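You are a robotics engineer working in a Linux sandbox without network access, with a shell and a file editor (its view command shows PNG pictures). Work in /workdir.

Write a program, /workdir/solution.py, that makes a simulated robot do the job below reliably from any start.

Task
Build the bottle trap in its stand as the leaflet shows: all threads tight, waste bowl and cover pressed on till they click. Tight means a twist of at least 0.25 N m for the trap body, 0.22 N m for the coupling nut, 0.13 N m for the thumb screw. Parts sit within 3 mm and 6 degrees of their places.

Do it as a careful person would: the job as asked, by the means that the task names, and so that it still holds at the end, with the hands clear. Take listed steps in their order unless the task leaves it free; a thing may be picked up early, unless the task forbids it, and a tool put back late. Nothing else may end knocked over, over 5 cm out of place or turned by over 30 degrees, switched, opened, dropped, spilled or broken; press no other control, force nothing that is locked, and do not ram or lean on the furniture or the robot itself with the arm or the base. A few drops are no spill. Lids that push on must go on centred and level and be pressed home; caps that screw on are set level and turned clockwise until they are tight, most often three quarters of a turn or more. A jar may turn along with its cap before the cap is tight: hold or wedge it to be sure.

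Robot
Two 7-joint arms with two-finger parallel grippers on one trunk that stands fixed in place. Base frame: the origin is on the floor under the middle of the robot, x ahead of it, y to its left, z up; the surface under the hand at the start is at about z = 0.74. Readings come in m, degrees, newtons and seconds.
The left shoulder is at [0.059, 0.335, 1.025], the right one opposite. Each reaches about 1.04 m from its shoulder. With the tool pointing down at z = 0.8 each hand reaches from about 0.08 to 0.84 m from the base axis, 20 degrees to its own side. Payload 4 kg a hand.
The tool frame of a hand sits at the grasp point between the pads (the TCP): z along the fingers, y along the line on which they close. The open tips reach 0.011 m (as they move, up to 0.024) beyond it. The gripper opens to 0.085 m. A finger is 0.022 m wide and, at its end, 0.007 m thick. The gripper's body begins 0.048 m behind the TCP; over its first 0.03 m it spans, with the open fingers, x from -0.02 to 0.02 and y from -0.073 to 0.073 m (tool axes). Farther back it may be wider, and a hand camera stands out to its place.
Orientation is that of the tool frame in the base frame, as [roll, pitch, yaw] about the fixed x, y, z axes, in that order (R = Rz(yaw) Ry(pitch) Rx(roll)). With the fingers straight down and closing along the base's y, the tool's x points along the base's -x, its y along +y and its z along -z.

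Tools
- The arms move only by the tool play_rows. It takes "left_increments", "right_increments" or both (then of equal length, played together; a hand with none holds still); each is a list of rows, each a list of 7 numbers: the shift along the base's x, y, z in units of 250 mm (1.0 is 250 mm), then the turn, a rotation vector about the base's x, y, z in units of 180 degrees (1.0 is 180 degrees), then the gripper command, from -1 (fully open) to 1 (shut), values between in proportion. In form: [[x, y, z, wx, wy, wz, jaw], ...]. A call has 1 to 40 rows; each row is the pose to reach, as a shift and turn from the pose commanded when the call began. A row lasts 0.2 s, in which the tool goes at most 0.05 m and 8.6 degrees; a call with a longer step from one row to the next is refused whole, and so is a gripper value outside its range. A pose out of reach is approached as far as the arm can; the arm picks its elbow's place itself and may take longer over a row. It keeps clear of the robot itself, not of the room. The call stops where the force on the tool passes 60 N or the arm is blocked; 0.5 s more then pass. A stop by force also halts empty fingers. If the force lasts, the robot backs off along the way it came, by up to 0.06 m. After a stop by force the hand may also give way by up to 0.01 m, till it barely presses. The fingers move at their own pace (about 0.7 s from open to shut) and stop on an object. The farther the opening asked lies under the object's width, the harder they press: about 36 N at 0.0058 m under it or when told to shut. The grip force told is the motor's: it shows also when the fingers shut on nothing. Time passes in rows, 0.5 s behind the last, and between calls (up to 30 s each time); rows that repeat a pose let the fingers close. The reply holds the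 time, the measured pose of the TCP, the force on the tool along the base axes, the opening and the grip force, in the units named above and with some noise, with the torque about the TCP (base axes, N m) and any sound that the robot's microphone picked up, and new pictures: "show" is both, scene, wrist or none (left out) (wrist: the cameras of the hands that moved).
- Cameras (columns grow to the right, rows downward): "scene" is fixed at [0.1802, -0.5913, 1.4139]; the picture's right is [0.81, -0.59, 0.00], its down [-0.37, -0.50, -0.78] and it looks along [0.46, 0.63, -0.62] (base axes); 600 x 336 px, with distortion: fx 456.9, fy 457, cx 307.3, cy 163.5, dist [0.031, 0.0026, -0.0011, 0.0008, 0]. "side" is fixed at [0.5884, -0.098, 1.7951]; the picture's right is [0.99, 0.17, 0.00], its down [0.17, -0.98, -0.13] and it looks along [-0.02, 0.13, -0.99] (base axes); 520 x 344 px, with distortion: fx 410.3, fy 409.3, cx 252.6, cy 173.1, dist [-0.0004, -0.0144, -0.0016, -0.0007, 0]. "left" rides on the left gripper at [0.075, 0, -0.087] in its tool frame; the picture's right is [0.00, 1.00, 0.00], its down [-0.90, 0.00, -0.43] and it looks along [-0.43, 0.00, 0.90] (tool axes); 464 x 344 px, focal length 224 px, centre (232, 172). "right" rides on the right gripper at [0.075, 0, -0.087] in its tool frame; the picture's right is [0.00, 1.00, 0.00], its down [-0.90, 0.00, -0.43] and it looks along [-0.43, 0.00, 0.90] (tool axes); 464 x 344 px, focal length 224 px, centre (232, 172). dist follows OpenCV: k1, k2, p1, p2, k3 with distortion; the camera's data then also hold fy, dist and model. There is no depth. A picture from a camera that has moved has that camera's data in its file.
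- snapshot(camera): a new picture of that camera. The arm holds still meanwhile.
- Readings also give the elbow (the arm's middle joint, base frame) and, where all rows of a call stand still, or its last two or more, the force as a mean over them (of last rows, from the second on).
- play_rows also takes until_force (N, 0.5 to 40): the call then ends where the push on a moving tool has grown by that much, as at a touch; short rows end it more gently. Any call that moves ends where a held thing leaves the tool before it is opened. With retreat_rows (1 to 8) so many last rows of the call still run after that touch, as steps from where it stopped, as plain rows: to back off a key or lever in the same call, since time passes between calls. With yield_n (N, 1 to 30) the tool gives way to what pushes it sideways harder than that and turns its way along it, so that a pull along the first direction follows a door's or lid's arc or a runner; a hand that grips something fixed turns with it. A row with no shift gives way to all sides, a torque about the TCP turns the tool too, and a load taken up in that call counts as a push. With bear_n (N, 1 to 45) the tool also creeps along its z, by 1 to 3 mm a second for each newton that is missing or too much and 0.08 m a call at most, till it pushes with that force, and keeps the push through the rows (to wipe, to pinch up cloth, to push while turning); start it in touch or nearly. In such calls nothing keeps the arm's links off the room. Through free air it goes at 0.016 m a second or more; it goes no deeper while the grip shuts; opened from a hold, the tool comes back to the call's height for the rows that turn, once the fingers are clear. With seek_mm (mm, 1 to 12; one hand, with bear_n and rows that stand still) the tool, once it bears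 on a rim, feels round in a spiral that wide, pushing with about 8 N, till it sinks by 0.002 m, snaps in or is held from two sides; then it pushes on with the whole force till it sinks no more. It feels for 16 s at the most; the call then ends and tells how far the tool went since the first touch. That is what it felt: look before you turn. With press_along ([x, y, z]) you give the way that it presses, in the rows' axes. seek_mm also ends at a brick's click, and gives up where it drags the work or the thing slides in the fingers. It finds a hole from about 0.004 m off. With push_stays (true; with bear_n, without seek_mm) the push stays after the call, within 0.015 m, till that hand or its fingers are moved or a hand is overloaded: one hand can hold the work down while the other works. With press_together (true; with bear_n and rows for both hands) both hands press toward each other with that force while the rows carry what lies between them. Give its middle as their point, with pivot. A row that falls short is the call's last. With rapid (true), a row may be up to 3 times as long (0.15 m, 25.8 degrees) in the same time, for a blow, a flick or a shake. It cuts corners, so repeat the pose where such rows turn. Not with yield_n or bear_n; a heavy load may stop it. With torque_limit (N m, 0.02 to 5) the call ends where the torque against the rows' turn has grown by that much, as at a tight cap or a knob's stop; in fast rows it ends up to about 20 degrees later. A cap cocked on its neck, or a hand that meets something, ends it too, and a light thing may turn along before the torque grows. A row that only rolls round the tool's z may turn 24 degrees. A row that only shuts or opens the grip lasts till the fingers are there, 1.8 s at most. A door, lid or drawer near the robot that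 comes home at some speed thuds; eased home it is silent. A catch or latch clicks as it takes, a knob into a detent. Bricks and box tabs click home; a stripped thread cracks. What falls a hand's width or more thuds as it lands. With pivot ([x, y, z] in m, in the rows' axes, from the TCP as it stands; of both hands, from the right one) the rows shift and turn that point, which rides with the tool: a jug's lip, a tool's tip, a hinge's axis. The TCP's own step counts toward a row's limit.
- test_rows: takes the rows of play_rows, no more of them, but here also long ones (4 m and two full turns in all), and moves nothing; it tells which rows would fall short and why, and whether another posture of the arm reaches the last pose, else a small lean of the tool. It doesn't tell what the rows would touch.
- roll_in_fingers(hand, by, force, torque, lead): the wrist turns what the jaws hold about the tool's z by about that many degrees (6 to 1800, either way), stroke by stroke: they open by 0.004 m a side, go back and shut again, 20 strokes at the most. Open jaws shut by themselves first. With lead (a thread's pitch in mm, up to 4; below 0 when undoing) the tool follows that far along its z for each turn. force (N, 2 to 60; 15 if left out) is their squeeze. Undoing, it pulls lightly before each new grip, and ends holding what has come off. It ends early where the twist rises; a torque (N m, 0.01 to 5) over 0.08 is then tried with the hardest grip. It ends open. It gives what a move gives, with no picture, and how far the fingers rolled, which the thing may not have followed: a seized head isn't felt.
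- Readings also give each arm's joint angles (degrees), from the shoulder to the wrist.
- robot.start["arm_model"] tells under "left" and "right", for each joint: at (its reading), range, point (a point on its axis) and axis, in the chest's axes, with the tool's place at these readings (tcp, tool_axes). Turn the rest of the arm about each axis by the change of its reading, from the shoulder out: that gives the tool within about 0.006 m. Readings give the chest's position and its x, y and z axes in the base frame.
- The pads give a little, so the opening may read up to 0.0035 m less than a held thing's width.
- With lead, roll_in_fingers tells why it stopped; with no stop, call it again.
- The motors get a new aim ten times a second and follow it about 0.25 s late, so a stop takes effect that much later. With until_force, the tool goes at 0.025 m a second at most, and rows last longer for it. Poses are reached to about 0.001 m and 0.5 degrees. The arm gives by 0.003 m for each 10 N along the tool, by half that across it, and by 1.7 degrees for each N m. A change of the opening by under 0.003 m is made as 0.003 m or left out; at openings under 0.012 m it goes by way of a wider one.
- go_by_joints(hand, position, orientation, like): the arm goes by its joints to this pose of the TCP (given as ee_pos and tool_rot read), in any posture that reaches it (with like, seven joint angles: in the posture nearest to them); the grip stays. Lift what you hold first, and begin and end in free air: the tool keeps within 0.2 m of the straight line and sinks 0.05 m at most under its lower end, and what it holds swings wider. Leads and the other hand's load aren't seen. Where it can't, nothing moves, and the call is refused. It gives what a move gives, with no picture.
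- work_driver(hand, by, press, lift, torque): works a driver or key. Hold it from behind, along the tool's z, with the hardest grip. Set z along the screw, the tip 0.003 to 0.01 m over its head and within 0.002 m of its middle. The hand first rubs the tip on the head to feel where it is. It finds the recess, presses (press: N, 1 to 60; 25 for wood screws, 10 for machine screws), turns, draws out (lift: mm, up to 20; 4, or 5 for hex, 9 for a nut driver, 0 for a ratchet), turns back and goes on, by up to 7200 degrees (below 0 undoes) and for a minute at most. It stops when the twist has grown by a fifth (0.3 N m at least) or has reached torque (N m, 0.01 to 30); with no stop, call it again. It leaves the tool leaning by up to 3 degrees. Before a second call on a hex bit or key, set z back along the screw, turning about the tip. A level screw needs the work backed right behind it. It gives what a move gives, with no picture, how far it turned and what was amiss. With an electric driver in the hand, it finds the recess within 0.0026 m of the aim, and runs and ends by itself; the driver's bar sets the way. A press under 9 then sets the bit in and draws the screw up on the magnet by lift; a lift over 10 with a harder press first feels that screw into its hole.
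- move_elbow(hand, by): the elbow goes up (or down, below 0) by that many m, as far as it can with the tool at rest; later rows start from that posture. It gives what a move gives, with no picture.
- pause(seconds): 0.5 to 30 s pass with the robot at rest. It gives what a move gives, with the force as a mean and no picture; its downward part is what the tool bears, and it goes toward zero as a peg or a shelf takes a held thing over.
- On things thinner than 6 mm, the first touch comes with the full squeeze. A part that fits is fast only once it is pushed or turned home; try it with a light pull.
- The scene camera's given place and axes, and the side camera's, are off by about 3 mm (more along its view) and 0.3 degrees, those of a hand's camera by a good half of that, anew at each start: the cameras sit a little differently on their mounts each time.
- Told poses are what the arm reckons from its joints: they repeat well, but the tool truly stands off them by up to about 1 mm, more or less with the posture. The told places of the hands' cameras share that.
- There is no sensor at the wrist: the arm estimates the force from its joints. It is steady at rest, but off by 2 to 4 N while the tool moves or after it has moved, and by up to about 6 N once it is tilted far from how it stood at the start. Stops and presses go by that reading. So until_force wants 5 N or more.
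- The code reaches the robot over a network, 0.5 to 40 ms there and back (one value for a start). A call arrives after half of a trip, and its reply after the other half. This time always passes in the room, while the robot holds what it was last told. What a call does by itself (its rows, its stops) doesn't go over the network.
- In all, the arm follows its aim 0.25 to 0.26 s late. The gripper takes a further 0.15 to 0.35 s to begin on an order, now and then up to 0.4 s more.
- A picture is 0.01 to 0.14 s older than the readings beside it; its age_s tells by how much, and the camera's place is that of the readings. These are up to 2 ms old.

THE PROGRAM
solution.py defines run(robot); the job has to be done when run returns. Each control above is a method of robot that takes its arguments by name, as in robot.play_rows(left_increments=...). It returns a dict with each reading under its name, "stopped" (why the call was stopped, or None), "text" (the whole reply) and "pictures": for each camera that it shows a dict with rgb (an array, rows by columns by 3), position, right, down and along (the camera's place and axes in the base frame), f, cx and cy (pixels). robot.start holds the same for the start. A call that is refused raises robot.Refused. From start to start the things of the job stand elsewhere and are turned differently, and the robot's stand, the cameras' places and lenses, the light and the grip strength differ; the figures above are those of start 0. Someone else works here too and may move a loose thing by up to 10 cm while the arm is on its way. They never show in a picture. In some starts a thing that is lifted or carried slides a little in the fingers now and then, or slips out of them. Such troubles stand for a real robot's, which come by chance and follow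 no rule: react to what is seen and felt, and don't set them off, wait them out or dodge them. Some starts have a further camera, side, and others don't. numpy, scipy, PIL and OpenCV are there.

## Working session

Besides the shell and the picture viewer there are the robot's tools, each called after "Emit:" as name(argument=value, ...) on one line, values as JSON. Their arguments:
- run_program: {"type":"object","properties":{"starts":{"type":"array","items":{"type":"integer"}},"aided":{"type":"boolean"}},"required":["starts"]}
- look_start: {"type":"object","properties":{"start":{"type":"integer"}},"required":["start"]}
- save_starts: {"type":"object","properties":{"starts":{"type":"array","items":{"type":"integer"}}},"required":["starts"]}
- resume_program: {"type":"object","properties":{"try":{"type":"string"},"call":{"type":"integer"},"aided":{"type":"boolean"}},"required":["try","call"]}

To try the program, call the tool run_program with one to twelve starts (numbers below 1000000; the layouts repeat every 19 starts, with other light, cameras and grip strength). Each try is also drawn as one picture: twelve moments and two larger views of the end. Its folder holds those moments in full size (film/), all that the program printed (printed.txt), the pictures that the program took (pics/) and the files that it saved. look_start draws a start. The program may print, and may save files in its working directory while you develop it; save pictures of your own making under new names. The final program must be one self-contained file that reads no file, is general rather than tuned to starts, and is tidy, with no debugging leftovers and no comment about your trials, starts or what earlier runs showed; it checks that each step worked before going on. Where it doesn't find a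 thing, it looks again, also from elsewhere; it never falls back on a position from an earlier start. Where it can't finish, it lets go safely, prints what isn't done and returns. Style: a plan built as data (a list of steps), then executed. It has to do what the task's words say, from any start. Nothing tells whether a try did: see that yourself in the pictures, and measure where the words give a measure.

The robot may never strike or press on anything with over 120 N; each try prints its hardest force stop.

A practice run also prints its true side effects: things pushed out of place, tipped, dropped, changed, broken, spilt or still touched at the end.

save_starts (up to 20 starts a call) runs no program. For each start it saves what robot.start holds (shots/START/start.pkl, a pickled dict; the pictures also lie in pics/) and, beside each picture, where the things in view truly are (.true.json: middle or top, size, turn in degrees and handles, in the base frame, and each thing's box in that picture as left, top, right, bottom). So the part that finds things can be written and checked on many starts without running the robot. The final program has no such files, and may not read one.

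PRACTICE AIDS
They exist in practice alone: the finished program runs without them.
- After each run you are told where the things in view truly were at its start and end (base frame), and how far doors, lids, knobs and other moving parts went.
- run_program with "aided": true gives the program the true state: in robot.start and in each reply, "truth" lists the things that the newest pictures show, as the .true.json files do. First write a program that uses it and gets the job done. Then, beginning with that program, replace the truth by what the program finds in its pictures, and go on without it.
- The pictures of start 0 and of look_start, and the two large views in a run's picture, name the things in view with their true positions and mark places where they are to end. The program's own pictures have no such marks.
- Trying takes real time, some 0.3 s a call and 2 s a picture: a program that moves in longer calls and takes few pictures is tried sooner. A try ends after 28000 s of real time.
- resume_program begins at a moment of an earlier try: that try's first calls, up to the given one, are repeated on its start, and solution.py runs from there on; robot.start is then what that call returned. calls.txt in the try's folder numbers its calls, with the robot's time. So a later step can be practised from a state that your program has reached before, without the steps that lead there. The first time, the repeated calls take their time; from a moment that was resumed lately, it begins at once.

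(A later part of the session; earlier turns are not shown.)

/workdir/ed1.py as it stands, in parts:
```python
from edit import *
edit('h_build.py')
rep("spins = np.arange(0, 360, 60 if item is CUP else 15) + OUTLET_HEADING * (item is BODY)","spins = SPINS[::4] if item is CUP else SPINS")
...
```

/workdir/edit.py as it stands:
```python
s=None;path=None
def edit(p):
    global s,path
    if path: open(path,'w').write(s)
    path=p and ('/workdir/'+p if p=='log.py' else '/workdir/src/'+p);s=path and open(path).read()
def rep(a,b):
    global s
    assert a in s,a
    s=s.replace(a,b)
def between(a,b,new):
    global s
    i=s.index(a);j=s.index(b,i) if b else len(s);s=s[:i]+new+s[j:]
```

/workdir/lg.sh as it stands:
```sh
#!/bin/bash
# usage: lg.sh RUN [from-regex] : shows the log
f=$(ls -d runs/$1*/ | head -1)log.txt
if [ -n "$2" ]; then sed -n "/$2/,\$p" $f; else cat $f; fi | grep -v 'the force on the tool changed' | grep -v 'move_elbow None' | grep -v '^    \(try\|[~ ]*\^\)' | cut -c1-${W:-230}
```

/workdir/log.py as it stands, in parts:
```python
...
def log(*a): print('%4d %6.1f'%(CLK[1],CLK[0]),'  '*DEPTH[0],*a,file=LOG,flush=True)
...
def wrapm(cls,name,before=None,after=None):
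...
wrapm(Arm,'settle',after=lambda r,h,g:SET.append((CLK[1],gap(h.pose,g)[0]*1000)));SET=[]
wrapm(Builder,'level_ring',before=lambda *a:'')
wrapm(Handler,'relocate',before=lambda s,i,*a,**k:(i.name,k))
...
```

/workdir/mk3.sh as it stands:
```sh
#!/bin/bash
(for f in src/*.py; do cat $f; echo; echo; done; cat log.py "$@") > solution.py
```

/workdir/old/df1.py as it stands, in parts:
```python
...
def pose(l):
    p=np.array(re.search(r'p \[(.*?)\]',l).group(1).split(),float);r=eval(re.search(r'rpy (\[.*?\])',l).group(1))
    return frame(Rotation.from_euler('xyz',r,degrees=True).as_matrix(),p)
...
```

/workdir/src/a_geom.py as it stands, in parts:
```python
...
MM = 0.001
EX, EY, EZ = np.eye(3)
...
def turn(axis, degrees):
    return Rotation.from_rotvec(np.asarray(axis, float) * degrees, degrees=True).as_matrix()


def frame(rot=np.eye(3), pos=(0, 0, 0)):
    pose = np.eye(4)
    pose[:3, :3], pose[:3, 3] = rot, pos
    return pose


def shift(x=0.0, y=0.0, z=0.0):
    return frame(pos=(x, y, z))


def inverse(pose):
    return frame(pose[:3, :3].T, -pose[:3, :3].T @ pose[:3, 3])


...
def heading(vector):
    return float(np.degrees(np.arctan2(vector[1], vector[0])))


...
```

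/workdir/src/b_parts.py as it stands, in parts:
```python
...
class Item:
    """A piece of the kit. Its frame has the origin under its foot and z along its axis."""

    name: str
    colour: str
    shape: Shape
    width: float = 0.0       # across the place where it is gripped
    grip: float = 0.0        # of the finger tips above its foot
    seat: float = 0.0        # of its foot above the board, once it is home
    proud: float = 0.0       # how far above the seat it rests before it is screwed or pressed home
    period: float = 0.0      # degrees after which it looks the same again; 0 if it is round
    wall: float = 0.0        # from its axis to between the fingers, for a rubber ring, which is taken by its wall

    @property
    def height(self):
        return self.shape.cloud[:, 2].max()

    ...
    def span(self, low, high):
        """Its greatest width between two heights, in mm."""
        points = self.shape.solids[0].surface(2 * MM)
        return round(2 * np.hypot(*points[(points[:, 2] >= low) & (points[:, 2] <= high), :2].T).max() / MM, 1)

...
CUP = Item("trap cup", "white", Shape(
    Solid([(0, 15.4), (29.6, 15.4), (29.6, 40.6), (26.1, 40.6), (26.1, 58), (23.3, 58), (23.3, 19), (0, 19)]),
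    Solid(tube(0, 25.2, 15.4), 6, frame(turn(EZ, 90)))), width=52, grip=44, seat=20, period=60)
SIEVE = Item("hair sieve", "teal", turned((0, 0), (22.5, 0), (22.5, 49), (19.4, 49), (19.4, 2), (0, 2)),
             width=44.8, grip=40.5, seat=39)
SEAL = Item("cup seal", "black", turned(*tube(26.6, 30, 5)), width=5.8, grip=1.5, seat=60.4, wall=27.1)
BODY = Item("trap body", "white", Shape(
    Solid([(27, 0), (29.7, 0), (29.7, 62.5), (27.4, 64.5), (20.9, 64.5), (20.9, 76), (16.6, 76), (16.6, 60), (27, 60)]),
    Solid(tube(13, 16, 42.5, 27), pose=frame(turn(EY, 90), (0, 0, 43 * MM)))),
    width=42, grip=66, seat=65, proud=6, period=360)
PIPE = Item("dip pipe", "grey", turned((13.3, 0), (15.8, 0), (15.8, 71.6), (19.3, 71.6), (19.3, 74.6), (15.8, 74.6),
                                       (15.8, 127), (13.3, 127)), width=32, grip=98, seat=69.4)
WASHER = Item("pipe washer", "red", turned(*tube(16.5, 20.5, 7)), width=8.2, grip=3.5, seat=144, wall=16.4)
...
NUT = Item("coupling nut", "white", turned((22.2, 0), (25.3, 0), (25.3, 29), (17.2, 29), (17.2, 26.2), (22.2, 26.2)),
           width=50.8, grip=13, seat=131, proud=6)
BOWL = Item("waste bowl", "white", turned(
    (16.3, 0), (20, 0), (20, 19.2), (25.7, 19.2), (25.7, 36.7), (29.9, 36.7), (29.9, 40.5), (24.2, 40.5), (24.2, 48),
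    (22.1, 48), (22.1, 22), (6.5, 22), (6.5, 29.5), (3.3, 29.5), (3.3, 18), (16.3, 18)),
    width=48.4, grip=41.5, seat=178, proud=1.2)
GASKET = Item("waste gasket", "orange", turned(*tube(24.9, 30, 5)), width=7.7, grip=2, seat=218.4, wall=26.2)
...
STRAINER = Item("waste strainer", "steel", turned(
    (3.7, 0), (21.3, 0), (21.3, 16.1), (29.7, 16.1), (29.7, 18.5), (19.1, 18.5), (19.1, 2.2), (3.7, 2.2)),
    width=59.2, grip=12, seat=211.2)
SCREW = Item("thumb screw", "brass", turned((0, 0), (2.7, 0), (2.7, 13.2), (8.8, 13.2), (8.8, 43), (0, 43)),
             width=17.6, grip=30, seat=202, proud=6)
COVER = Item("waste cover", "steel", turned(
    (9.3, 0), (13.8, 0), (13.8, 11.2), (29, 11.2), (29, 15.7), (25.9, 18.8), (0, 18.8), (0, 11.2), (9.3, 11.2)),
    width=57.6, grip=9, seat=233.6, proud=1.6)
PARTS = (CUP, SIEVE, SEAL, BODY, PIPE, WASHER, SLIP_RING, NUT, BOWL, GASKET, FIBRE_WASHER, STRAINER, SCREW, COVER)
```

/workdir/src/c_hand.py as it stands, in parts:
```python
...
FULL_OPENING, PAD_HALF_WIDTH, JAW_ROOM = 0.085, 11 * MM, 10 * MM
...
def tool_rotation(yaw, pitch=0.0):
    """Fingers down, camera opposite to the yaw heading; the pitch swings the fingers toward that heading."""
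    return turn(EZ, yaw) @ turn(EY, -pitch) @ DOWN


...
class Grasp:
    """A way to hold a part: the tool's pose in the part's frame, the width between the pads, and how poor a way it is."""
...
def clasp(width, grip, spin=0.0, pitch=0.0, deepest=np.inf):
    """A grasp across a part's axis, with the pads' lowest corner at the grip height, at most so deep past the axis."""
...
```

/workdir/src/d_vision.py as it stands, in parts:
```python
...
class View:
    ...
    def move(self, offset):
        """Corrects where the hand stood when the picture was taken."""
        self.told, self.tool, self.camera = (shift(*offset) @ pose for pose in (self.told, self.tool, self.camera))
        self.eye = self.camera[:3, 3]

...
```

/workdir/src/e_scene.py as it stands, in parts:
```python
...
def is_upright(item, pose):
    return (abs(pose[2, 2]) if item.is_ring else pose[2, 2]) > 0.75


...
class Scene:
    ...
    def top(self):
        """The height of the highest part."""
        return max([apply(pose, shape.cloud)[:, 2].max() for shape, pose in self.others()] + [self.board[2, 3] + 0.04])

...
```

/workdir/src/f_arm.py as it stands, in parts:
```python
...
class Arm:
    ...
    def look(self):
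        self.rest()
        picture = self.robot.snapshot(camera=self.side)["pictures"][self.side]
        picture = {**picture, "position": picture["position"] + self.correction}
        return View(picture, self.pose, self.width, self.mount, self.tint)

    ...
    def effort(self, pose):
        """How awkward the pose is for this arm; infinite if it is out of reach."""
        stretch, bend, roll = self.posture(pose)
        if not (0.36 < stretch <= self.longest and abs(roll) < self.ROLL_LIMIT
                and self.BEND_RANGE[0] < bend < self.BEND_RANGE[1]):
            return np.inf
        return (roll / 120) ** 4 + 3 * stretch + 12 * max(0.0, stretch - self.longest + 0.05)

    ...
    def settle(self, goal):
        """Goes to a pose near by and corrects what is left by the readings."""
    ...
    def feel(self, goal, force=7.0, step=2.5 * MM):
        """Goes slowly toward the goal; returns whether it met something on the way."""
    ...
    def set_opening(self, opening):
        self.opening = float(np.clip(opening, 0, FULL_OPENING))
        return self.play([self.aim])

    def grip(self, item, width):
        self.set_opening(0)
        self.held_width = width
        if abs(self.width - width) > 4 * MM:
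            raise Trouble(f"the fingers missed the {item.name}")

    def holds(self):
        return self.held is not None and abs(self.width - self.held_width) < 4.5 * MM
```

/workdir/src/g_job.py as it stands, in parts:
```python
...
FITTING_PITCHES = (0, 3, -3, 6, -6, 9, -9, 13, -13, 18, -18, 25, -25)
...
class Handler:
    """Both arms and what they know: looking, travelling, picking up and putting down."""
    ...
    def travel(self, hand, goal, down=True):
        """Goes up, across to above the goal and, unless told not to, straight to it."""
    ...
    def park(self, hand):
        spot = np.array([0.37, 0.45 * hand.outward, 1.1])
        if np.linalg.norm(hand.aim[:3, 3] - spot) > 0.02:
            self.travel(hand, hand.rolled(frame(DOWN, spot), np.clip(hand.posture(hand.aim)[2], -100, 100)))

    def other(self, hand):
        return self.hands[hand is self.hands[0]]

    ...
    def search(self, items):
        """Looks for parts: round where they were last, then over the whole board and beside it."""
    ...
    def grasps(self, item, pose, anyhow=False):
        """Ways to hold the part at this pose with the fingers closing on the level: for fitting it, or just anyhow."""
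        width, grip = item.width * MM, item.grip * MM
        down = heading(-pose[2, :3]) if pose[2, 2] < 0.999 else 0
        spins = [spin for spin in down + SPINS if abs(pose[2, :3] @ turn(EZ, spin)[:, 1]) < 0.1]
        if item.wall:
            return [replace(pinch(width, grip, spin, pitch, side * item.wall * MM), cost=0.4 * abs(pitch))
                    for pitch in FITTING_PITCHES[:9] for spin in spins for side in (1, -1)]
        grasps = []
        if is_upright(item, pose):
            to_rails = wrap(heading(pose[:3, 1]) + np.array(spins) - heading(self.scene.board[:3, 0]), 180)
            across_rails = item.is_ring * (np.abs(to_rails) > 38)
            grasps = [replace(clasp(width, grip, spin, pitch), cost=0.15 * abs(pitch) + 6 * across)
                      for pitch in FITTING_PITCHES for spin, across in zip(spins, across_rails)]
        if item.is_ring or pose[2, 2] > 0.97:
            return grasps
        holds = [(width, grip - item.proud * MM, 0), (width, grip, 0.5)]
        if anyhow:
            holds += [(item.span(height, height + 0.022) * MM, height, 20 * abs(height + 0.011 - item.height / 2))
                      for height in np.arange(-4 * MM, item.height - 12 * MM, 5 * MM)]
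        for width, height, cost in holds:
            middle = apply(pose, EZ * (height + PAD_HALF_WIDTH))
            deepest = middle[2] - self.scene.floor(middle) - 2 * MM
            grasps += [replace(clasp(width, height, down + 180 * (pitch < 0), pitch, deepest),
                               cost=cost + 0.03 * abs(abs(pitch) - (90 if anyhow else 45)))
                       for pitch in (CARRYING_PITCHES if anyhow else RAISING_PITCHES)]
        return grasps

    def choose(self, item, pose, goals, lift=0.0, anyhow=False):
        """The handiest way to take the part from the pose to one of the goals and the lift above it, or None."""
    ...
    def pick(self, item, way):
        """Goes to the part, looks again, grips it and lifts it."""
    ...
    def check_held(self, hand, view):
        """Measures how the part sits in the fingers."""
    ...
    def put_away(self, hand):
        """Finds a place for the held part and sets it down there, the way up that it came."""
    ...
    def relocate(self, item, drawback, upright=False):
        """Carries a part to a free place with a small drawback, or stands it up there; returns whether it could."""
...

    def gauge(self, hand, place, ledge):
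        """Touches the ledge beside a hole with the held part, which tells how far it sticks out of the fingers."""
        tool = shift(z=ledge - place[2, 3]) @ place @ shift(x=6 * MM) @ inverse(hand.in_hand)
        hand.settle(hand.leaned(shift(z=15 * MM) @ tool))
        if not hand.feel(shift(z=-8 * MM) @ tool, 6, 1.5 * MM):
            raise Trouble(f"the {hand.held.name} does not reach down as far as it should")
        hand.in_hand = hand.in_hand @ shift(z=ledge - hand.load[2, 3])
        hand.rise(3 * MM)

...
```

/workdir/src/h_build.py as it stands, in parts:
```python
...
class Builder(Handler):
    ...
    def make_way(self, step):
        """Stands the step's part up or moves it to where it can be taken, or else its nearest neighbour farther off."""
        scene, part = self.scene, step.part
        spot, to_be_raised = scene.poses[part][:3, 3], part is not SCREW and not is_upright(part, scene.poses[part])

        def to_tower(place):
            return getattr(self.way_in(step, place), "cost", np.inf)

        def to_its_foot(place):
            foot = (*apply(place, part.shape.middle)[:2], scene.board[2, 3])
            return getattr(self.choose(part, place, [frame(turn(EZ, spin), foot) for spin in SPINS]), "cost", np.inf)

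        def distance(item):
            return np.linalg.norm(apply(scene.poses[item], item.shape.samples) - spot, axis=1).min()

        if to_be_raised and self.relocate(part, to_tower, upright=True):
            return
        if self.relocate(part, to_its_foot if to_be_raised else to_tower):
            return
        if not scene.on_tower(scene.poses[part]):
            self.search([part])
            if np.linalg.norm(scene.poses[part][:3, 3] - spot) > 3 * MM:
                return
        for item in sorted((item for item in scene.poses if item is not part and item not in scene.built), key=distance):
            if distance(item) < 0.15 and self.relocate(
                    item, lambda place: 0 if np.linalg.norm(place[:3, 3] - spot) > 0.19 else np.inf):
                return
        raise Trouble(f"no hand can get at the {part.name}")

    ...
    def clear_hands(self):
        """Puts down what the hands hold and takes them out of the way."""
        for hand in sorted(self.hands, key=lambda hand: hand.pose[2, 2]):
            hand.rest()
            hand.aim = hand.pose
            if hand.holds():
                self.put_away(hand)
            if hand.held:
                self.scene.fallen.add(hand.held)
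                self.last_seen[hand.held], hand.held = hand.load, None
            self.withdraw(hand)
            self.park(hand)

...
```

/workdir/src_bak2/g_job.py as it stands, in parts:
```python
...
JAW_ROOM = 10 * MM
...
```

```bash
cd /workdir && for s in 1 9; do echo == $s; sed -n '/screw ==== thumb/,$p' runs/056_start$s/log.txt | grep -a 'start yaw\| free \| at -\?[0-9]* mean\|slip [0-9]\|rif ' | sed 's/^ *[0-9]* *[0-9.]* *//; s/ sd [^]]*\] F/ F/; s/mean //' | cut -c1-130; done;  grep -a 'slip [0-9]' runs/056_start3/log.txt | sed 's/ sd [^]]*\] F/ F/'; grep -a 'grip:' runs/056_start*/log.txt | awk '{print $1,$NF}' | sort | uniq -c | sort -rn | head -5
```

```text
== 1
start yaw [-104.0, -90.0]
free -0.061 F [-0.4  0.3  1.4] [-13.0, -89.0]
at -82 -0.015 F [-2.5  0.6  6.3] [-21.0, -89.0]
at -74 -0.068 F [-1.6  0.   6.5] [-29.0, -89.0]
at -66 0.008 F [-2.7  1.5  6.8] [-37.0, -89.0]
at -58 -0.055 F [-0.9 -0.1  7.7] [-45.0, -89.0]
at -50 0.038 F [-1.  1.  7.] [-53.0, -89.0]
at -42 -0.033 F [-1.2 -0.3  7. ] [-61.0, -89.0]
at -34 -0.035 F [-2.6 -1.   7. ] [-69.0, -89.0]
at -26 0.062 F [-1.9 -2.1  5.9] [-77.0, -89.0]
at -18 0.058 F [-1.4  0.5  5.8] [-84.0, -89.0]
at -10 0.065 F [-1.1  0.4  6.9] [-92.0, -89.0]
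at -2 0.068 F [-0.9  0.6  7.9] [-96.0, -89.0]
at 6 0.050 F [-2.   1.4  7.7] [-97.0, -89.0]
at 14 0.083 F [-1.8 -0.9  4.6] [-98.0, -89.0]
at 22 0.158 F [-1.8  0.4  5.4] [-101.0, -89.0]
at 30 0.095 F [0.1 1.  4.1] [-103.0, -89.0]
at 38 0.077 F [-0.7  1.8  5.3] [-104.0, -89.0]
at 46 0.042 F [1.4 0.9 6.4] [-105.0, -89.0]
at 54 0.098 F [0.4 1.5 4.5] [-106.0, -89.0]
at 62 0.048 F [-0.7  0.4  5.1] [-107.0, -89.0]
at 70 0.025 F [-1.4  0.   5.8] [-108.0, -89.0]
at 78 0.125 F [-1.6 -0.8  4.7] [-109.0, -89.0]
at 86 0.052 F [-0.9  0.   4.7] [-110.0, -89.0]
free -0.057 F [-2.4 -0.3  3.9] [-110.0, -89.0]
free -0.095 F [-1.4  0.5  0.9] [-110.0, -89.0]
slip 2 bear 1 0.056 F [-1.6 -0.5  6.4] [-115.0, -89.0]
free -0.077 F [-1.4  1.   1.8] [-114.0, -89.0]
free -0.108 F [-1.8  0.2  1.3] [-114.0, -89.0]
slip 8 bear 1 0.089 F [0.  0.9 3.8] [-117.0, -89.0]
free -0.094 F [-0.9  0.5  0.6] [-117.0, -89.0]
free -0.098 F [-0.4  0.5  1.3] [-117.0, -89.0]
slip 20 bear 1 0.060 F [-1.1 -3.4  5.8] [-119.0, -89.0]
free -0.048 F [-0.3 -1.8  2.5] [-119.0, -89.0]
free -0.095 F [0.2 0.7 0.9] [-119.0, -89.0]
slip 8 bear 0 0.053 F [-0.5  0.3  1.8] [-121.0, -89.0]
free -0.060 F [ 0.3 -1.   0.5] [-121.0, -89.0]
free -0.074 F [-0.6  1.   2.2] [-121.0, -89.0]
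slip 8 bear 3 0.038 F [-2.8 -1.1  9.3] [-152.0, -89.0]
free -0.051 F [-2.3  0.2  0.7] [-152.0, -89.0]
rif 0.1 ['fingers rolled: 17.0', 'strokes: 2', 'stopped: the twist at the wrist rose to the torque asked for'] [-152.0, -88.0]
rif 0.13 ['fingers rolled: 95.0', 'strokes: 4', 'stopped: the twist at the wrist rose to the torque asked for'] [-153.0, -88.0]
rif 0.16 ['fingers rolled: 120.0', 'strokes: 2'] [-153.0, -88.0]
rif 0.2 ['fingers rolled: 120.0', 'strokes: 3'] [-154.0, -88.0]
rif 0.25 ['fingers rolled: 120.0', 'strokes: 3'] [-155.0, -88.0]
rif 0.3 ['fingers rolled: 120.0', 'strokes: 2'] [-155.0, -88.0]
== 9
start yaw [-147.0, -22.0]
free 0.029 F [ 1.1 -0.8  0.9] [-56.0, -21.0]
at -82 0.045 F [ 1.5 -2.   8.9] [-64.0, -21.0]
at -74 0.122 F [ 0.4 -0.9  6.5] [-72.0, -21.0]
at -66 0.062 F [ 0.1 -2.6  6.4] [-80.0, -21.0]
at -58 0.050 F [ 1.1 -1.5  5.4] [-88.0, -21.0]
at -50 0.035 F [ 0.1 -2.3  7.2] [-96.0, -21.0]
at -42 0.128 F [ 0.1 -1.5  6.6] [-105.0, -21.0]
at -34 0.172 F [-1.7 -0.9  5.3] [-112.0, -21.0]
at -26 0.208 F [ 0.1 -0.9  6. ] [-120.0, -21.0]
at -18 0.215 F [-0.4 -0.7  5.7] [-128.0, -21.0]
at -10 0.265 F [ 0.  -1.6  6.5] [-136.0, -21.0]
at -2 0.278 F [-1.4 -2.   6.8] [-143.0, -21.0]
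at 6 0.230 F [-1.4 -0.9  5. ] [-149.0, -21.0]
at 14 0.173 F [-0.2 -0.1  3.2] [-150.0, -21.0]
at 22 0.198 F [ 0.1 -0.7  3.5] [-151.0, -21.0]
at 30 0.285 F [-0.3  0.   3.9] [-156.0, -21.0]
at 38 0.333 F [1.4 0.3 3.4] [-159.0, -21.0]
free 0.003 F [ 0.  -0.9  1.9] [-159.0, -21.0]
free 0.031 F [-0.8  1.2 -0.1] [-159.0, -21.0]
slip 2 bear 1 0.231 F [0.5 0.8 4. ] [-165.0, -21.0]
free 0.089 F [ 0.4 -1.6 -0.4] [-165.0, -21.0]
free 0.134 F [ 1.7 -1.5  0.4] [-165.0, -21.0]
slip 8 bear 1 0.255 F [0.4 0.4 5.2] [-168.0, -21.0]
free 0.073 F [-1.1 -0.7  0.8] [-168.0, -21.0]
free 0.030 F [ 1.2 -0.6  1.7] [-168.0, -21.0]
slip 20 bear 1 0.261 F [0.8 1.  3.8] [-171.0, -21.0]
free 0.120 F [0.2 0.1 3.3] [-171.0, -21.0]
free 0.099 F [1.9 1.3 0.6] [-171.0, -21.0]
slip 8 bear 0 0.286 F [ 0.9 -0.8  1.3] [-174.0, -21.0]
free 0.080 F [0.7 0.8 1.8] [-174.0, -21.0]
free 0.125 F [-0.5 -0.2  1. ] [-174.0, -21.0]
slip 8 bear 3 0.265 F [-0.2 -0.4  8.4] [159.0, -21.0]
free 0.071 F [ 0.5 -0.6  5.7] [159.0, -21.0]
rif 0.1 ['fingers rolled: 0.0', 'strokes: 2', 'stopped: the twist at the wrist rose to the torque asked for'] [159.0, -21.0]
rif 0.13 ['fingers rolled: 1.0', 'strokes: 2', 'stopped: the twist at the wrist rose to the torque asked for'] [159.0, -21.0]
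rif 0.16 ['fingers rolled: 1.0', 'strokes: 2', 'stopped: the twist at the wrist rose to the torque asked for'] [159.0, -21.0]
rif 0.2 ['fingers rolled: 120.0', 'strokes: 3'] [158.0, -21.0]
rif 0.25 ['fingers rolled: 2.0', 'strokes: 2', 'stopped: the twist at the wrist rose to the torque asked for'] [158.0, -21.0]
rif 0.3 ['fingers rolled: 120.0', 'strokes: 2'] [157.0, -21.0]
1467 1739.0  slip 2 bear 1 mean 0.304 F [2.  0.8 4.8] [162.0, 124.0]
1510 1770.2  slip 8 bear 1 mean 0.318 F [4.7 0.1 2.4] [160.0, 124.0]
1549 1799.9  slip 20 bear 1 mean 0.351 F [ 0.6 -1.3  4.1] [158.0, 124.0]
1592 1833.9  slip 8 bear 0 mean 0.303 F [1.2 1.  0.4] [156.0, 124.0]
1635 1865.3  slip 8 bear 3 mean 0.363 F [ 2.3 -0.5  6.1] [127.0, 124.0]
      9 runs/056_start9/log.txt: 42
      9 runs/056_start3/log.txt: 37
      6 runs/056_start1/log.txt: 35
      6 runs/056_start1/log.txt: 34
      4 runs/056_start9/log.txt: 41
```

```bash
cd /workdir && W=200 ./lg.sh 056_start1 'place ==== trap body' | head -40; W=200 ./lg.sh 056_start1 'place ==== thumb screw' | head -14;  W=200 ./lg.sh 056_start1 'place ==== waste cover' | head -14
```

```text
 196  304.4  place ==== trap body
 196  304.4    pick trap body left pitch 0 w 42 cost 4.3 posture [  0.61  61.98 -41.25] -> [  0.66  76.41 100.41]
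 201  316.2      confirm: 0.78/0.77 [641.1 221.2 755.9] yaw 89.5 tilt 0.1 TRUE [641. 221.] yaw 90.0 tilt 0 z [0.756, 0.832]
 204  318.3      confirm: 0.76/0.77 [641.  220.9 755.9] yaw 89.3 tilt 0.1 TRUE [641. 221.] yaw 90.0 tilt 0 z [0.756, 0.832]
 219  330.9      grip: l [640.6 221.5 845. ] F[-0.8  0.7  1.7] T[ 0.02 -0.06  0.03] w 41.6 g 34
 220  332.5      ! play_rows stopped in row 4 (left hand): the held thing left the tool; the commanded pose is now the measured one
 220  332.5      SHORT l [640.9 220.9 874.2] F[-1.4  0.5  0.1] T[-0.07 -0.11  0.  ] w 30.9 g 0 near 3 4 [641.  221.1 874.2] gap [0.2  0.35] posture [  0.61  65.7  -40.24] last [641.  221.1 874.2] [  0
 220  332.5  recover #### Trouble('the left hand did not arrive (stopped in row 4 (left hand): the held thing left the tool; the commanded pose is now the measured one)')
 224  339.3  place ==== trap body
 224  339.3    search ['trap body']
 239  360.3    search: [('trap body', '[631.5 207.4 755.7] yaw 88.8 tilt 0.1', 'TRUE [632. 208.] yaw 89.0 tilt 0 z [0.756, 0.832]')]
 239  360.3    pick trap body left pitch 0 w 42 cost 4.7 posture [   0.6    60.83 -116.28] -> [ 0.66 76.41 25.41]
 245  381.6      confirm: 0.80/0.77 [631.7 207.6 755.7] yaw 88.9 tilt 0.0 TRUE [632. 208.] yaw 89.0 tilt 0 z [0.756, 0.832]
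 248  383.9      confirm: 0.78/0.77 [631.9 208.1 755.8] yaw 89.0 tilt 0.1 TRUE [632. 208.] yaw 89.0 tilt 0 z [0.756, 0.832]
 264  396.6      grip: l [631.8 207.5 843.7] F[-0.1 -0.2  0. ] T[ 0.    0.08 -0.09] w 41.6 g 34
 266  399.9    ! play_rows stopped in row 8 (left hand): the held thing left the tool; the commanded pose is now the measured one heard: thud
 266  399.9    SHORT l [622.6 189.8 991.8] F[-0.5  1.7  0.3] T[-0.07  0.06 -0.06] w 0.0 g 20 near 7 44 [622.5 187.8 991.1] gap [2.11 2.01] posture [  0.64  81.68 -98.54] last [556.6  46.4 943.6] [ 0.6
 266  399.9  recover #### Trouble('the left hand did not arrive (stopped in row 8 (left hand): the held thing left the tool; the commanded pose is now the measured one)')
 270  406.3  place ==== trap body
 270  406.3    search ['trap body']
 284  426.1    search: [('trap body', '[625.1 192.8 755.6] yaw 84.1 tilt 0.1', 'TRUE [625. 193.] yaw 84.0 tilt 0 z [0.756, 0.832]')]
 284  426.1    pick trap body left pitch 0 w 42 cost 5.2 posture [ 0.6  60.41 -8.02] -> [  0.66  76.41 130.41]
 288  442.7      confirm: 0.75/0.77 [625.2 192.7 755.6] yaw 83.4 tilt 0.1 TRUE [625. 193.] yaw 84.0 tilt 0 z [0.756, 0.832]
 291  444.9      confirm: 0.75/0.77 [624.9 192.6 755.6] yaw 83.6 tilt 0.2 TRUE [625. 193.] yaw 84.0 tilt 0 z [0.756, 0.832]
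 303  455.3      grip: l [624.8 192.6 845.1] F[-0.2 -0.5  1.7] T[-0.03 -0.14 -0.19] w 42.0 g 34
 309  467.9    check_held: in hand [ 0.9 -1.1 89.5] axis [ -0.04  -0.08 -57.3 ] | [637.3  13.7 855.2] yaw -72.9 tilt 0.2 TRUE [638.  13.] yaw -72.0 tilt 0 z [0.855, 0.932]
 309  467.9    find_tower: shown 0.71 stand 0.77 yaw 0.1/-90.0 | trap cup 0.61 [586.    0.5 775.8] yaw 59.9 tilt 0.0 TRUE [586.   1.] yaw -30.0 tilt 0 z [0.776, 0.834]
 314  474.6    feel: False l [586.5   1.8 915.7] F[1.  1.6 6.6] T[0.09 0.4  0.16] w 42.0 g 35 goal [586.4   1.9 912.2] foot 826.2
 314  474.6    let_go  part [586.1   0.4 826.2] yaw -72.9 tilt 0.1
 319  478.4    inspect: True 0.71 [586.    0.4 826.6] yaw -73.1 tilt 0.2 vs [586.    0.5 826.7] TRUE [586.   0.] yaw -72.0 tilt 0 z [0.827, 0.903]
 319  478.4  screw ==== trap body
 327  498.6  find_tower: shown 0.57 stand 0.80 yaw 0.1/-90.0 | trap body 0.74 [585.7  -0.8 826.8] yaw -72.9 tilt 0.0 TRUE [586.   0.] yaw -72.0 tilt 0 z [0.827, 0.903]
 336  505.9  start yaw [-72.0, -30.0]
 348  521.0  stroke: twist 0.00 left 811 r [586.7  -0.4 913.5] F[0.5 0.  1.2] T[-0.17  0.21 -0.05] w 52.5 g 0 yaw -101.7
 361  539.5  stroke: twist 0.00 left 541 r [586.4  -0.1 912. ] F[-0.2 -0.7  1.7] T[-0.09  0.    0.07] w 52.5 g 0 yaw -102.3
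 374  558.0  stroke: twist 0.00 left 271 r [585.6   0.  911. ] F[ 1.9 -0.2  0.9] T[-0.07  0.29  0.06] w 52.5 g 0 yaw -101.8
 404  588.7  free mean 0.013 sd 0.054 oth -0.250 [-0.02 -0.04  0.03  0.12  0.   -0.02 -0.04  0.07] F [ 0.3 -2.2  2.4] [20.0, -32.0]
 411  594.1  at -82 mean 0.040 sd 0.082 oth -0.250 [ 0.18 -0.02  0.01 -0.01] F [-0.7 -3.8 22.3] [13.0, -32.0]
 416  597.0  at -74 mean 0.092 sd 0.024 oth -0.250 [0.06 0.11 0.08 0.12] F [-0.6 -0.2 22.6] [5.0, -32.0]
 421  599.9  at -66 mean 0.028 sd 0.066 oth -0.250 [ 0.14  0.    0.   -0.03] F [-0.9 -0.6 22.3] [-3.0, -32.0]
1018 1204.1  place ==== thumb screw
1018 1204.1    pick thumb screw right pitch 50 w 18 cost 3.8 posture [ 0.57 54.92 55.93] -> [   0.45   33.65 -103.13]
1023 1213.4      confirm: 0.61/0.69 [ 666.5 -186.   764.8] yaw 169.0 tilt 90.0 TRUE [ 660. -205.] yaw 169.0 tilt 90 z [0.754, 0.776]
1026 1216.2      confirm: 0.71/0.69 [ 664.4 -183.5  765. ] yaw 168.9 tilt 90.0 TRUE [ 660. -205.] yaw 169.0 tilt 90 z [0.754, 0.776]
1042 1229.2      grip: r [ 655.8 -231.3  784.4] F[-1.2  1.4  0. ] T[-0.12 -0.18 -0.29] w 18.1 g 34
1048 1239.7    check_held: in hand [-24.8  -0.2  45.9] axis [ 44.07   0.36 -36.63] | [560.4 -47.4 998. ] yaw -30.1 tilt 0.2 TRUE [561. -47.] yaw -104.0 tilt 1 z [0.999, 1.043]
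1048 1239.7    find_tower: shown 0.02 stand 0.75 yaw 0.1/-91.0 | waste strainer 0.71 [586.7   0.3 966.9] yaw 14.8 tilt 0.0 TRUE [588.   2.] yaw -39.0 tilt 0 z [0.967, 0.986]
1058 1250.2    feel: True r [ 582.7  -19.8 1016.3] F[-1.6  0.1  0.1] T[ 0.   -0.32 -0.29] w 18.1 g 35 goal [ 582.1  -19.5 1009.6] foot 968.0
1067 1257.7    feel: False r [ 576.8  -16.  1010.7] F[-1.6  0.4  3.5] T[ 0.14 -0.42 -0.36] w 17.6 g 35 goal [ 576.9  -16.5 1007. ] foot 963.4
1067 1257.7    let_go  part [586.6   0.9 963.4] yaw -29.8 tilt 0.0
1081 1277.4      find_tower: shown 0.61 stand 0.82 yaw 0.1/-91.0 | waste strainer 0.55 [586.9   0.1 967.1] yaw 14.8 tilt 0.0 TRUE [588.   2.] yaw -39.0 tilt 0 z [0.967, 0.986]
1081 1277.4    examine: True 0.69/0.69 [586.9   0.1 963.7] yaw -29.8 tilt 0.0 TRUE [587.   2.] yaw -104.0 tilt 0 z [0.964, 1.007]
1081 1277.4  screw ==== thumb screw
1088 1293.8  find_tower: shown 0.12 stand 0.82 yaw 0.1/-91.0 | fibre washer 0.61 [588.3   2.7 979.1] yaw -44.7 tilt 0.0 TRUE [588.   2.] yaw -139.0 tilt 0 z [0.979, 0.983]
1619 1859.0  place ==== waste cover
1619 1859.0    pick waste cover right pitch 0 w 58 cost 4.2 posture [ 0.58 51.63  3.95] -> [ 0.7  93.83  2.94]
1625 1870.6      confirm: 0.72/0.83 [ 631.8 -295.1  756.3] yaw 0.0 tilt 0.0 TRUE [ 632. -294.] yaw -53.0 tilt 0 z [0.756, 0.775]
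1628 1873.4      confirm: 0.79/0.83 [ 631.8 -295.1  756.4] yaw 0.0 tilt 0.1 TRUE [ 632. -294.] yaw -53.0 tilt 0 z [0.756, 0.775]
1640 1883.9      grip: r [ 631.8 -295.1  785.1] F[-1.3 -0.9  0.6] T[ 0.09 -0.26 -0.07] w 57.1 g 35
1642 1887.8    ! play_rows stopped in row 10 (right hand): the held thing left the tool; the commanded pose is now the measured one heard: thud
1642 1887.8    SHORT r [ 585.4 -159.8 1049. ] F[-0.1 -1.   1.4] T[ 0.05 -0.11 -0.19] w 0.0 g 19 near 8 14 [ 585.7 -161.2 1049.4] gap [1.5  0.23] posture [ 0.65 87.73  3.48] last [ 539.5  -27.3 1041.4]
1642 1887.8  recover #### Trouble('the right hand did not arrive (stopped in row 10 (right hand): the held thing left the tool; the commanded pose is now the measured one)')
1646 1893.5  place ==== waste cover
1646 1893.5    search ['waste cover']
1661 1916.1    search: [('waste cover', '[ 662.4 -235.4  775. ] yaw 0.1 tilt 179.9', 'TRUE [ 663. -234.] yaw 177.0 tilt 180 z [0.756, 0.775]')]
1661 1916.1    relocate ('waste cover', {'upright': True})
1661 1916.1    relocate ('waste cover', {})
1661 1916.1    search ['waste cover']
```

```bash
cd /workdir && python3 - <<'E'
from edit import *
edit('b_parts.py')
rep("    seat: float = 0.0 ","    foot_grip: float = 0.0   # the same, when it stands on its head and is taken by its foot\n    seat: float = 0.0 ")
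for g,f in (("width=52, grip=44",28),("width=44.8, grip=40.5",15),("width=42, grip=66",20),("width=32, grip=98",25),("width=50.8, grip=13",15),("width=48.4, grip=41.5",15),("width=59.2, grip=12",11),("width=17.6, grip=30",22),("width=57.6, grip=9",9)):
    rep(g,g+", foot_grip=%d"%f)
edit('g_job.py')
rep("""        grasps = []
        if is_upright(item, pose):""","""        if pose[2, 2] < -0.9:
            width, flipped = item.span(0, item.foot_grip * MM) * MM, frame(turn(EY, 180))
            return [Grasp(flipped @ clasp(width, -item.foot_grip * MM, -spin, pitch).tool, width, 0.3 * abs(pitch))
                    for pitch in FITTING_PITCHES[:7] for spin in spins]
        grasps = []
        if is_upright(item, pose):""")
rep('''    def gauge(self''','''    def turn_over(self, item):
        """Takes a part that stands on its head by its foot and sets it down with the other hand; returns whether it could."""
        way = self.choose(item, self.scene.poses[item], [self.scene.poses[item]])
        if way:
            self.pick(item, way)
            self.pass_on(way.hand, self.other(way.hand), item.width * MM, clasp(item.width * MM, item.grip * MM).tool)
            self.last_seen[item] = np.eye(4)
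            self.put_away(self.other(way.hand))
            self.scene.fallen.discard(item)
            self.search([item])
        return bool(way)

    def pass_on(self, giver, taker, width, grasp):
        """Holds a part out to the other hand, which takes it from the far end with its fingers crosswise."""
        item, height = giver.held, max(1.1, self.scene.top() + 0.13)
        self.travel(giver, frame(tool_rotation(90 * giver.outward, -90), (0.47, 0.02 * giver.outward, height)))
        self.check_held(giver, giver.look())
        tool = min((giver.load @ frame(turn(EZ, heading(giver.in_hand[0, :3]) + side)) @ grasp for side in (90, -90)),
                   key=lambda tool: taker.effort(tool) - tool[0, 0])
        taker.opening = min(width + 2 * JAW_ROOM, FULL_OPENING)
        self.travel(taker, tool @ shift(z=-0.1))
        taker.settle(tool @ shift(z=-0.04))
        taker.feel(tool, step=4 * MM)
        taker.grip(item, width)
        taker.held, taker.in_hand, giver.held = item, inverse(taker.pose) @ giver.load, None
        giver.set_opening(giver.width + 2 * JAW_ROOM)
        giver.move(giver.aim @ shift(z=-0.1))
        self.park(giver)

    def gauge(self''')
edit('h_build.py')
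rep("""        if to_be_raised and self.relocate(part, to_tower, upright=True):
            return
        if self.relocate(part, to_its_foot if to_be_raised else to_tower):
            return
""","""        if scene.poses[part][2, 2] < -0.9:
            if self.turn_over(part):
                return
        elif (to_be_raised and self.relocate(part, to_tower, upright=True)
              or self.relocate(part, to_its_foot if to_be_raised else to_tower)):
            return
""")
rep("key=lambda hand: hand.pose[2, 2]):","key=lambda hand: (hand.holds(), hand.pose[2, 2])):")
edit('log.py')
rep("wrapm(Builder,'level_ring'","wrapm(Handler,'turn_over',before=lambda s,i:'#### '+i.name)\nwrapm(Builder,'level_ring'")
edit(None)
E
cat > y2.py <<'E'
ATTEMPTS=3
def flip(self,step):
    item=step.part;log('flip ====',item.name);pose=self.scene.poses[item]
    if pose[2,2]>0.9:
        way=self.choose(item,pose,[pose]);self.pick(item,way)
        w=item.span(0,item.foot_grip*MM)*MM
        self.pass_on(way.hand,self.other(way.hand),w,frame(turn(EY,180))@clasp(w,-item.foot_grip*MM).tool)
        self.last_seen[item]=frame(turn(EY,180));self.put_away(self.other(way.hand));self.scene.fallen.add(item);self.search([item])
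    if self.scene.poses[item][2,2]<-0.9: self.make_way(step)
import random
_items=[[COVER,CUP,PIPE],[STRAINER,NUT,BODY],[BOWL,SIEVE,COVER]]
_srv=Handler.survey
def survey(b):
    _srv(b)
    k=0 if abs(b.scene.poses[CUP][1,3]+0.011)<0.01 else 1 if b.scene.poses[BODY][2,2]>0.9 else 2
    SEL[:]=_items[k]
Handler.survey=survey;SEL=[]
def flipk(k):
    def f(self,step): flip(self,replace(step,part=SEL[k]))
    return f
PLAN=[replace(PLAN[0],skill=flipk(k)) for k in range(3)]
E
./mk3.sh y2.py && python3 -c "import solution"
```

```text
(no output)
```

Emit:
run_program(starts=[1,9,3], aided=true)

```text
start 1: the program ran to its end; ended at 815 s after 523 calls; force stops 0; side effects: none; picture: runs/057_start1/film.png
truly, at the start (base frame, m): trap cup middle [0.459, -0.011, 0.785], turned -23.0 degrees; hair sieve middle [0.491, 0.117, 0.78], turned 179.0 degrees; cup seal middle [0.641, 0.131, 0.765], turned -90.0 degrees; dip pipe middle [0.547, 0.255, 0.819], turned 146.0 degrees; pipe washer middle [0.461, 0.221, 0.766], turned -90.0 degrees; slip ring middle [0.461, 0.306, 0.765], turned -90.0 degrees; waste gasket middle [0.551, -0.129, 0.765], turned -90.0 degrees; fibre washer middle [0.641, -0.129, 0.765], turned -90.0 degrees; waste strainer middle [0.487, -0.256, 0.765], turned -54.0 degrees; trap body middle [0.641, 0.241, 0.794], turned 90.0 degrees; coupling nut middle [0.641, 0.339, 0.77], turned 60.0 degrees; waste bowl middle [0.461, -0.129, 0.78], turned -90.0 degrees; thumb screw middle [0.662, -0.206, 0.765], turned 86.0 degrees; waste cover middle [0.632, -0.294, 0.765], turned -53.0 degrees; trap stand middle [0.586, 0.001, 0.773], turned -90.0 degrees; trap parts board middle [0.546, 0.001, 0.759], turned -90.0 degrees
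truly, at the end (base frame, m): trap cup middle [0.436, -0.323, 0.785], turned 28.0 degrees; hair sieve middle [0.491, 0.117, 0.78], turned 179.0 degrees; cup seal middle [0.641, 0.131, 0.765], turned -90.0 degrees; dip pipe middle [0.465, 0.17, 0.819], turned -60.0 degrees; pipe washer middle [0.461, 0.221, 0.766], turned -90.0 degrees; slip ring middle [0.461, 0.306, 0.765], turned -90.0 degrees; waste gasket middle [0.551, -0.129, 0.765], turned -90.0 degrees; fibre washer middle [0.641, -0.129, 0.765], turned -90.0 degrees; waste strainer middle [0.487, -0.256, 0.765], turned -54.0 degrees; trap body middle [0.641, 0.241, 0.794], turned 90.0 degrees; coupling nut middle [0.641, 0.339, 0.77], turned 60.0 degrees; waste bowl middle [0.461, -0.129, 0.78], turned -90.0 degrees; thumb screw middle [0.66, -0.206, 0.765], turned 169.0 degrees; waste cover middle [0.517, -0.323, 0.765], turned 118.0 degrees; brown mailer left front ear middle [0.42, -0.561, 0.741], turned to -0.0 degrees (shut 90.0, open 0.0); brown mailer left inner wall middle [0.509, -0.483, 0.741], turned to 0.0 degrees (shut 90.0, open 0.0)
truly, parts that move: brown mailer left inner wall turns from 90 (shut) to 0 (open) degrees: 0 at the start, 0 to 0 on the way, 0 at the end; brown mailer left front ear turns from 90 (shut) to 0 (open) degrees: -0 at the start, -0 to -0 on the way, -0 at the end
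The bottle trap is built.

start 9: the program ran to its end; ended at 683 s after 434 calls; force stops 0; side effects: none; picture: runs/057_start9/film.png
truly, at the start (base frame, m): trap cup middle [0.461, 0.131, 0.785], turned -90.0 degrees; hair sieve middle [0.454, 0.034, 0.78], turned -23.0 degrees; cup seal middle [0.641, 0.131, 0.765], turned -90.0 degrees; dip pipe middle [0.63, 0.334, 0.819], turned 134.0 degrees; pipe washer middle [0.461, 0.221, 0.766], turned -90.0 degrees; slip ring middle [0.461, 0.306, 0.765], turned -90.0 degrees; waste gasket middle [0.551, -0.129, 0.765], turned -90.0 degrees; fibre washer middle [0.641, -0.129, 0.765], turned -90.0 degrees; waste strainer middle [0.477, -0.217, 0.765], turned 134.0 degrees; trap body middle [0.641, 0.241, 0.794], turned 90.0 degrees; coupling nut middle [0.551, 0.306, 0.77], turned -90.0 degrees; waste bowl middle [0.459, -0.087, 0.78], turned -21.0 degrees; thumb screw middle [0.586, -0.302, 0.765], turned -118.0 degrees; waste cover middle [0.652, -0.279, 0.765], turned 11.0 degrees; trap stand middle [0.586, 0.001, 0.773], turned -90.0 degrees; trap parts board middle [0.546, 0.001, 0.759], turned -90.0 degrees
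truly, at the end (base frame, m): trap cup middle [0.461, 0.131, 0.785], turned -90.0 degrees; hair sieve middle [0.454, 0.034, 0.78], turned -23.0 degrees; cup seal middle [0.641, 0.131, 0.765], turned -90.0 degrees; dip pipe middle [0.63, 0.334, 0.819], turned 134.0 degrees; pipe washer middle [0.461, 0.221, 0.766], turned -90.0 degrees; slip ring middle [0.461, 0.306, 0.765], turned -90.0 degrees; waste gasket middle [0.551, -0.129, 0.765], turned -90.0 degrees; fibre washer middle [0.641, -0.129, 0.765], turned -90.0 degrees; waste strainer middle [0.463, -0.267, 0.765], turned -103.0 degrees; trap body middle [0.545, 0.143, 0.794], turned -90.0 degrees; coupling nut middle [0.544, 0.307, 0.77], turned 90.0 degrees; waste bowl middle [0.459, -0.087, 0.78], turned -21.0 degrees; thumb screw middle [0.583, -0.301, 0.765], turned 155.0 degrees; waste cover middle [0.652, -0.279, 0.765], turned 11.0 degrees; brown mailer left front ear middle [0.419, -0.561, 0.741], turned to -0.0 degrees (shut 90.0, open 0.0); brown mailer left inner wall middle [0.508, -0.483, 0.741], turned to 0.0 degrees (shut 90.0, open 0.0)
truly, parts that move: brown mailer left inner wall turns from 90 (shut) to 0 (open) degrees: 0 at the start, 0 to 0 on the way, 0 at the end; brown mailer left front ear turns from 90 (shut) to 0 (open) degrees: -0 at the start, -0 to -0 on the way, -0 at the end
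The bottle trap is built.

start 3: the program ran to its end; ended at 819 s after 537 calls; force stops 0; side effects: none; picture: runs/057_start3/film.png
truly, at the start (base frame, m): trap cup middle [0.511, 0.081, 0.785], turned -90.0 degrees; hair sieve middle [0.586, 0.11, 0.78], turned -15.0 degrees; cup seal middle [0.691, 0.081, 0.765], turned -90.0 degrees; dip pipe middle [0.601, 0.171, 0.819], turned -90.0 degrees; pipe washer middle [0.511, 0.171, 0.766], turned -90.0 degrees; slip ring middle [0.511, 0.256, 0.765], turned -90.0 degrees; waste gasket middle [0.601, -0.179, 0.765], turned -90.0 degrees; fibre washer middle [0.691, -0.179, 0.765], turned -90.0 degrees; waste strainer middle [0.526, -0.265, 0.765], turned -136.0 degrees; trap body middle [0.679, 0.189, 0.781], turned -93.0 degrees; coupling nut middle [0.686, 0.299, 0.77], turned -109.0 degrees; waste bowl middle [0.685, -0.343, 0.78], turned 93.0 degrees; thumb screw middle [0.53, -0.153, 0.765], turned -88.0 degrees; waste cover middle [0.537, -0.365, 0.765], turned -23.0 degrees; trap stand middle [0.636, -0.049, 0.773], turned -90.0 degrees; trap parts board middle [0.596, -0.049, 0.759], turned -90.0 degrees
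truly, at the end (base frame, m): trap cup middle [0.511, 0.081, 0.785], turned -90.0 degrees; hair sieve middle [0.487, 0.009, 0.78], turned 45.0 degrees; cup seal middle [0.691, 0.081, 0.765], turned -90.0 degrees; dip pipe middle [0.601, 0.171, 0.819], turned -90.0 degrees; pipe washer middle [0.511, 0.171, 0.766], turned -90.0 degrees; slip ring middle [0.511, 0.256, 0.765], turned -90.0 degrees; waste gasket middle [0.601, -0.179, 0.765], turned -90.0 degrees; fibre washer middle [0.691, -0.179, 0.765], turned -90.0 degrees; waste strainer middle [0.526, -0.265, 0.765], turned -136.0 degrees; trap body middle [0.679, 0.189, 0.781], turned -93.0 degrees; coupling nut middle [0.686, 0.299, 0.77], turned -109.0 degrees; waste bowl middle [0.487, -0.209, 0.78], turned -55.0 degrees; thumb screw middle [0.532, -0.155, 0.765], turned -51.0 degrees; waste cover middle [0.54, -0.345, 0.765], turned 33.0 degrees; brown mailer left front ear middle [0.47, -0.611, 0.741], turned to -0.0 degrees (shut 90.0, open 0.0); brown mailer left inner wall middle [0.559, -0.533, 0.741], turned to 0.0 degrees (shut 90.0, open 0.0)
truly, parts that move: brown mailer left inner wall turns from 90 (shut) to 0 (open) degrees: 0 at the start, 0 to 0 on the way, 0 at the end; brown mailer left front ear turns from 90 (shut) to 0 (open) degrees: -0 at the start, -0 to -0 on the way, -0 at the end
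Stopped: the fingers missed the waste cover. Not done: f the trap cup
```

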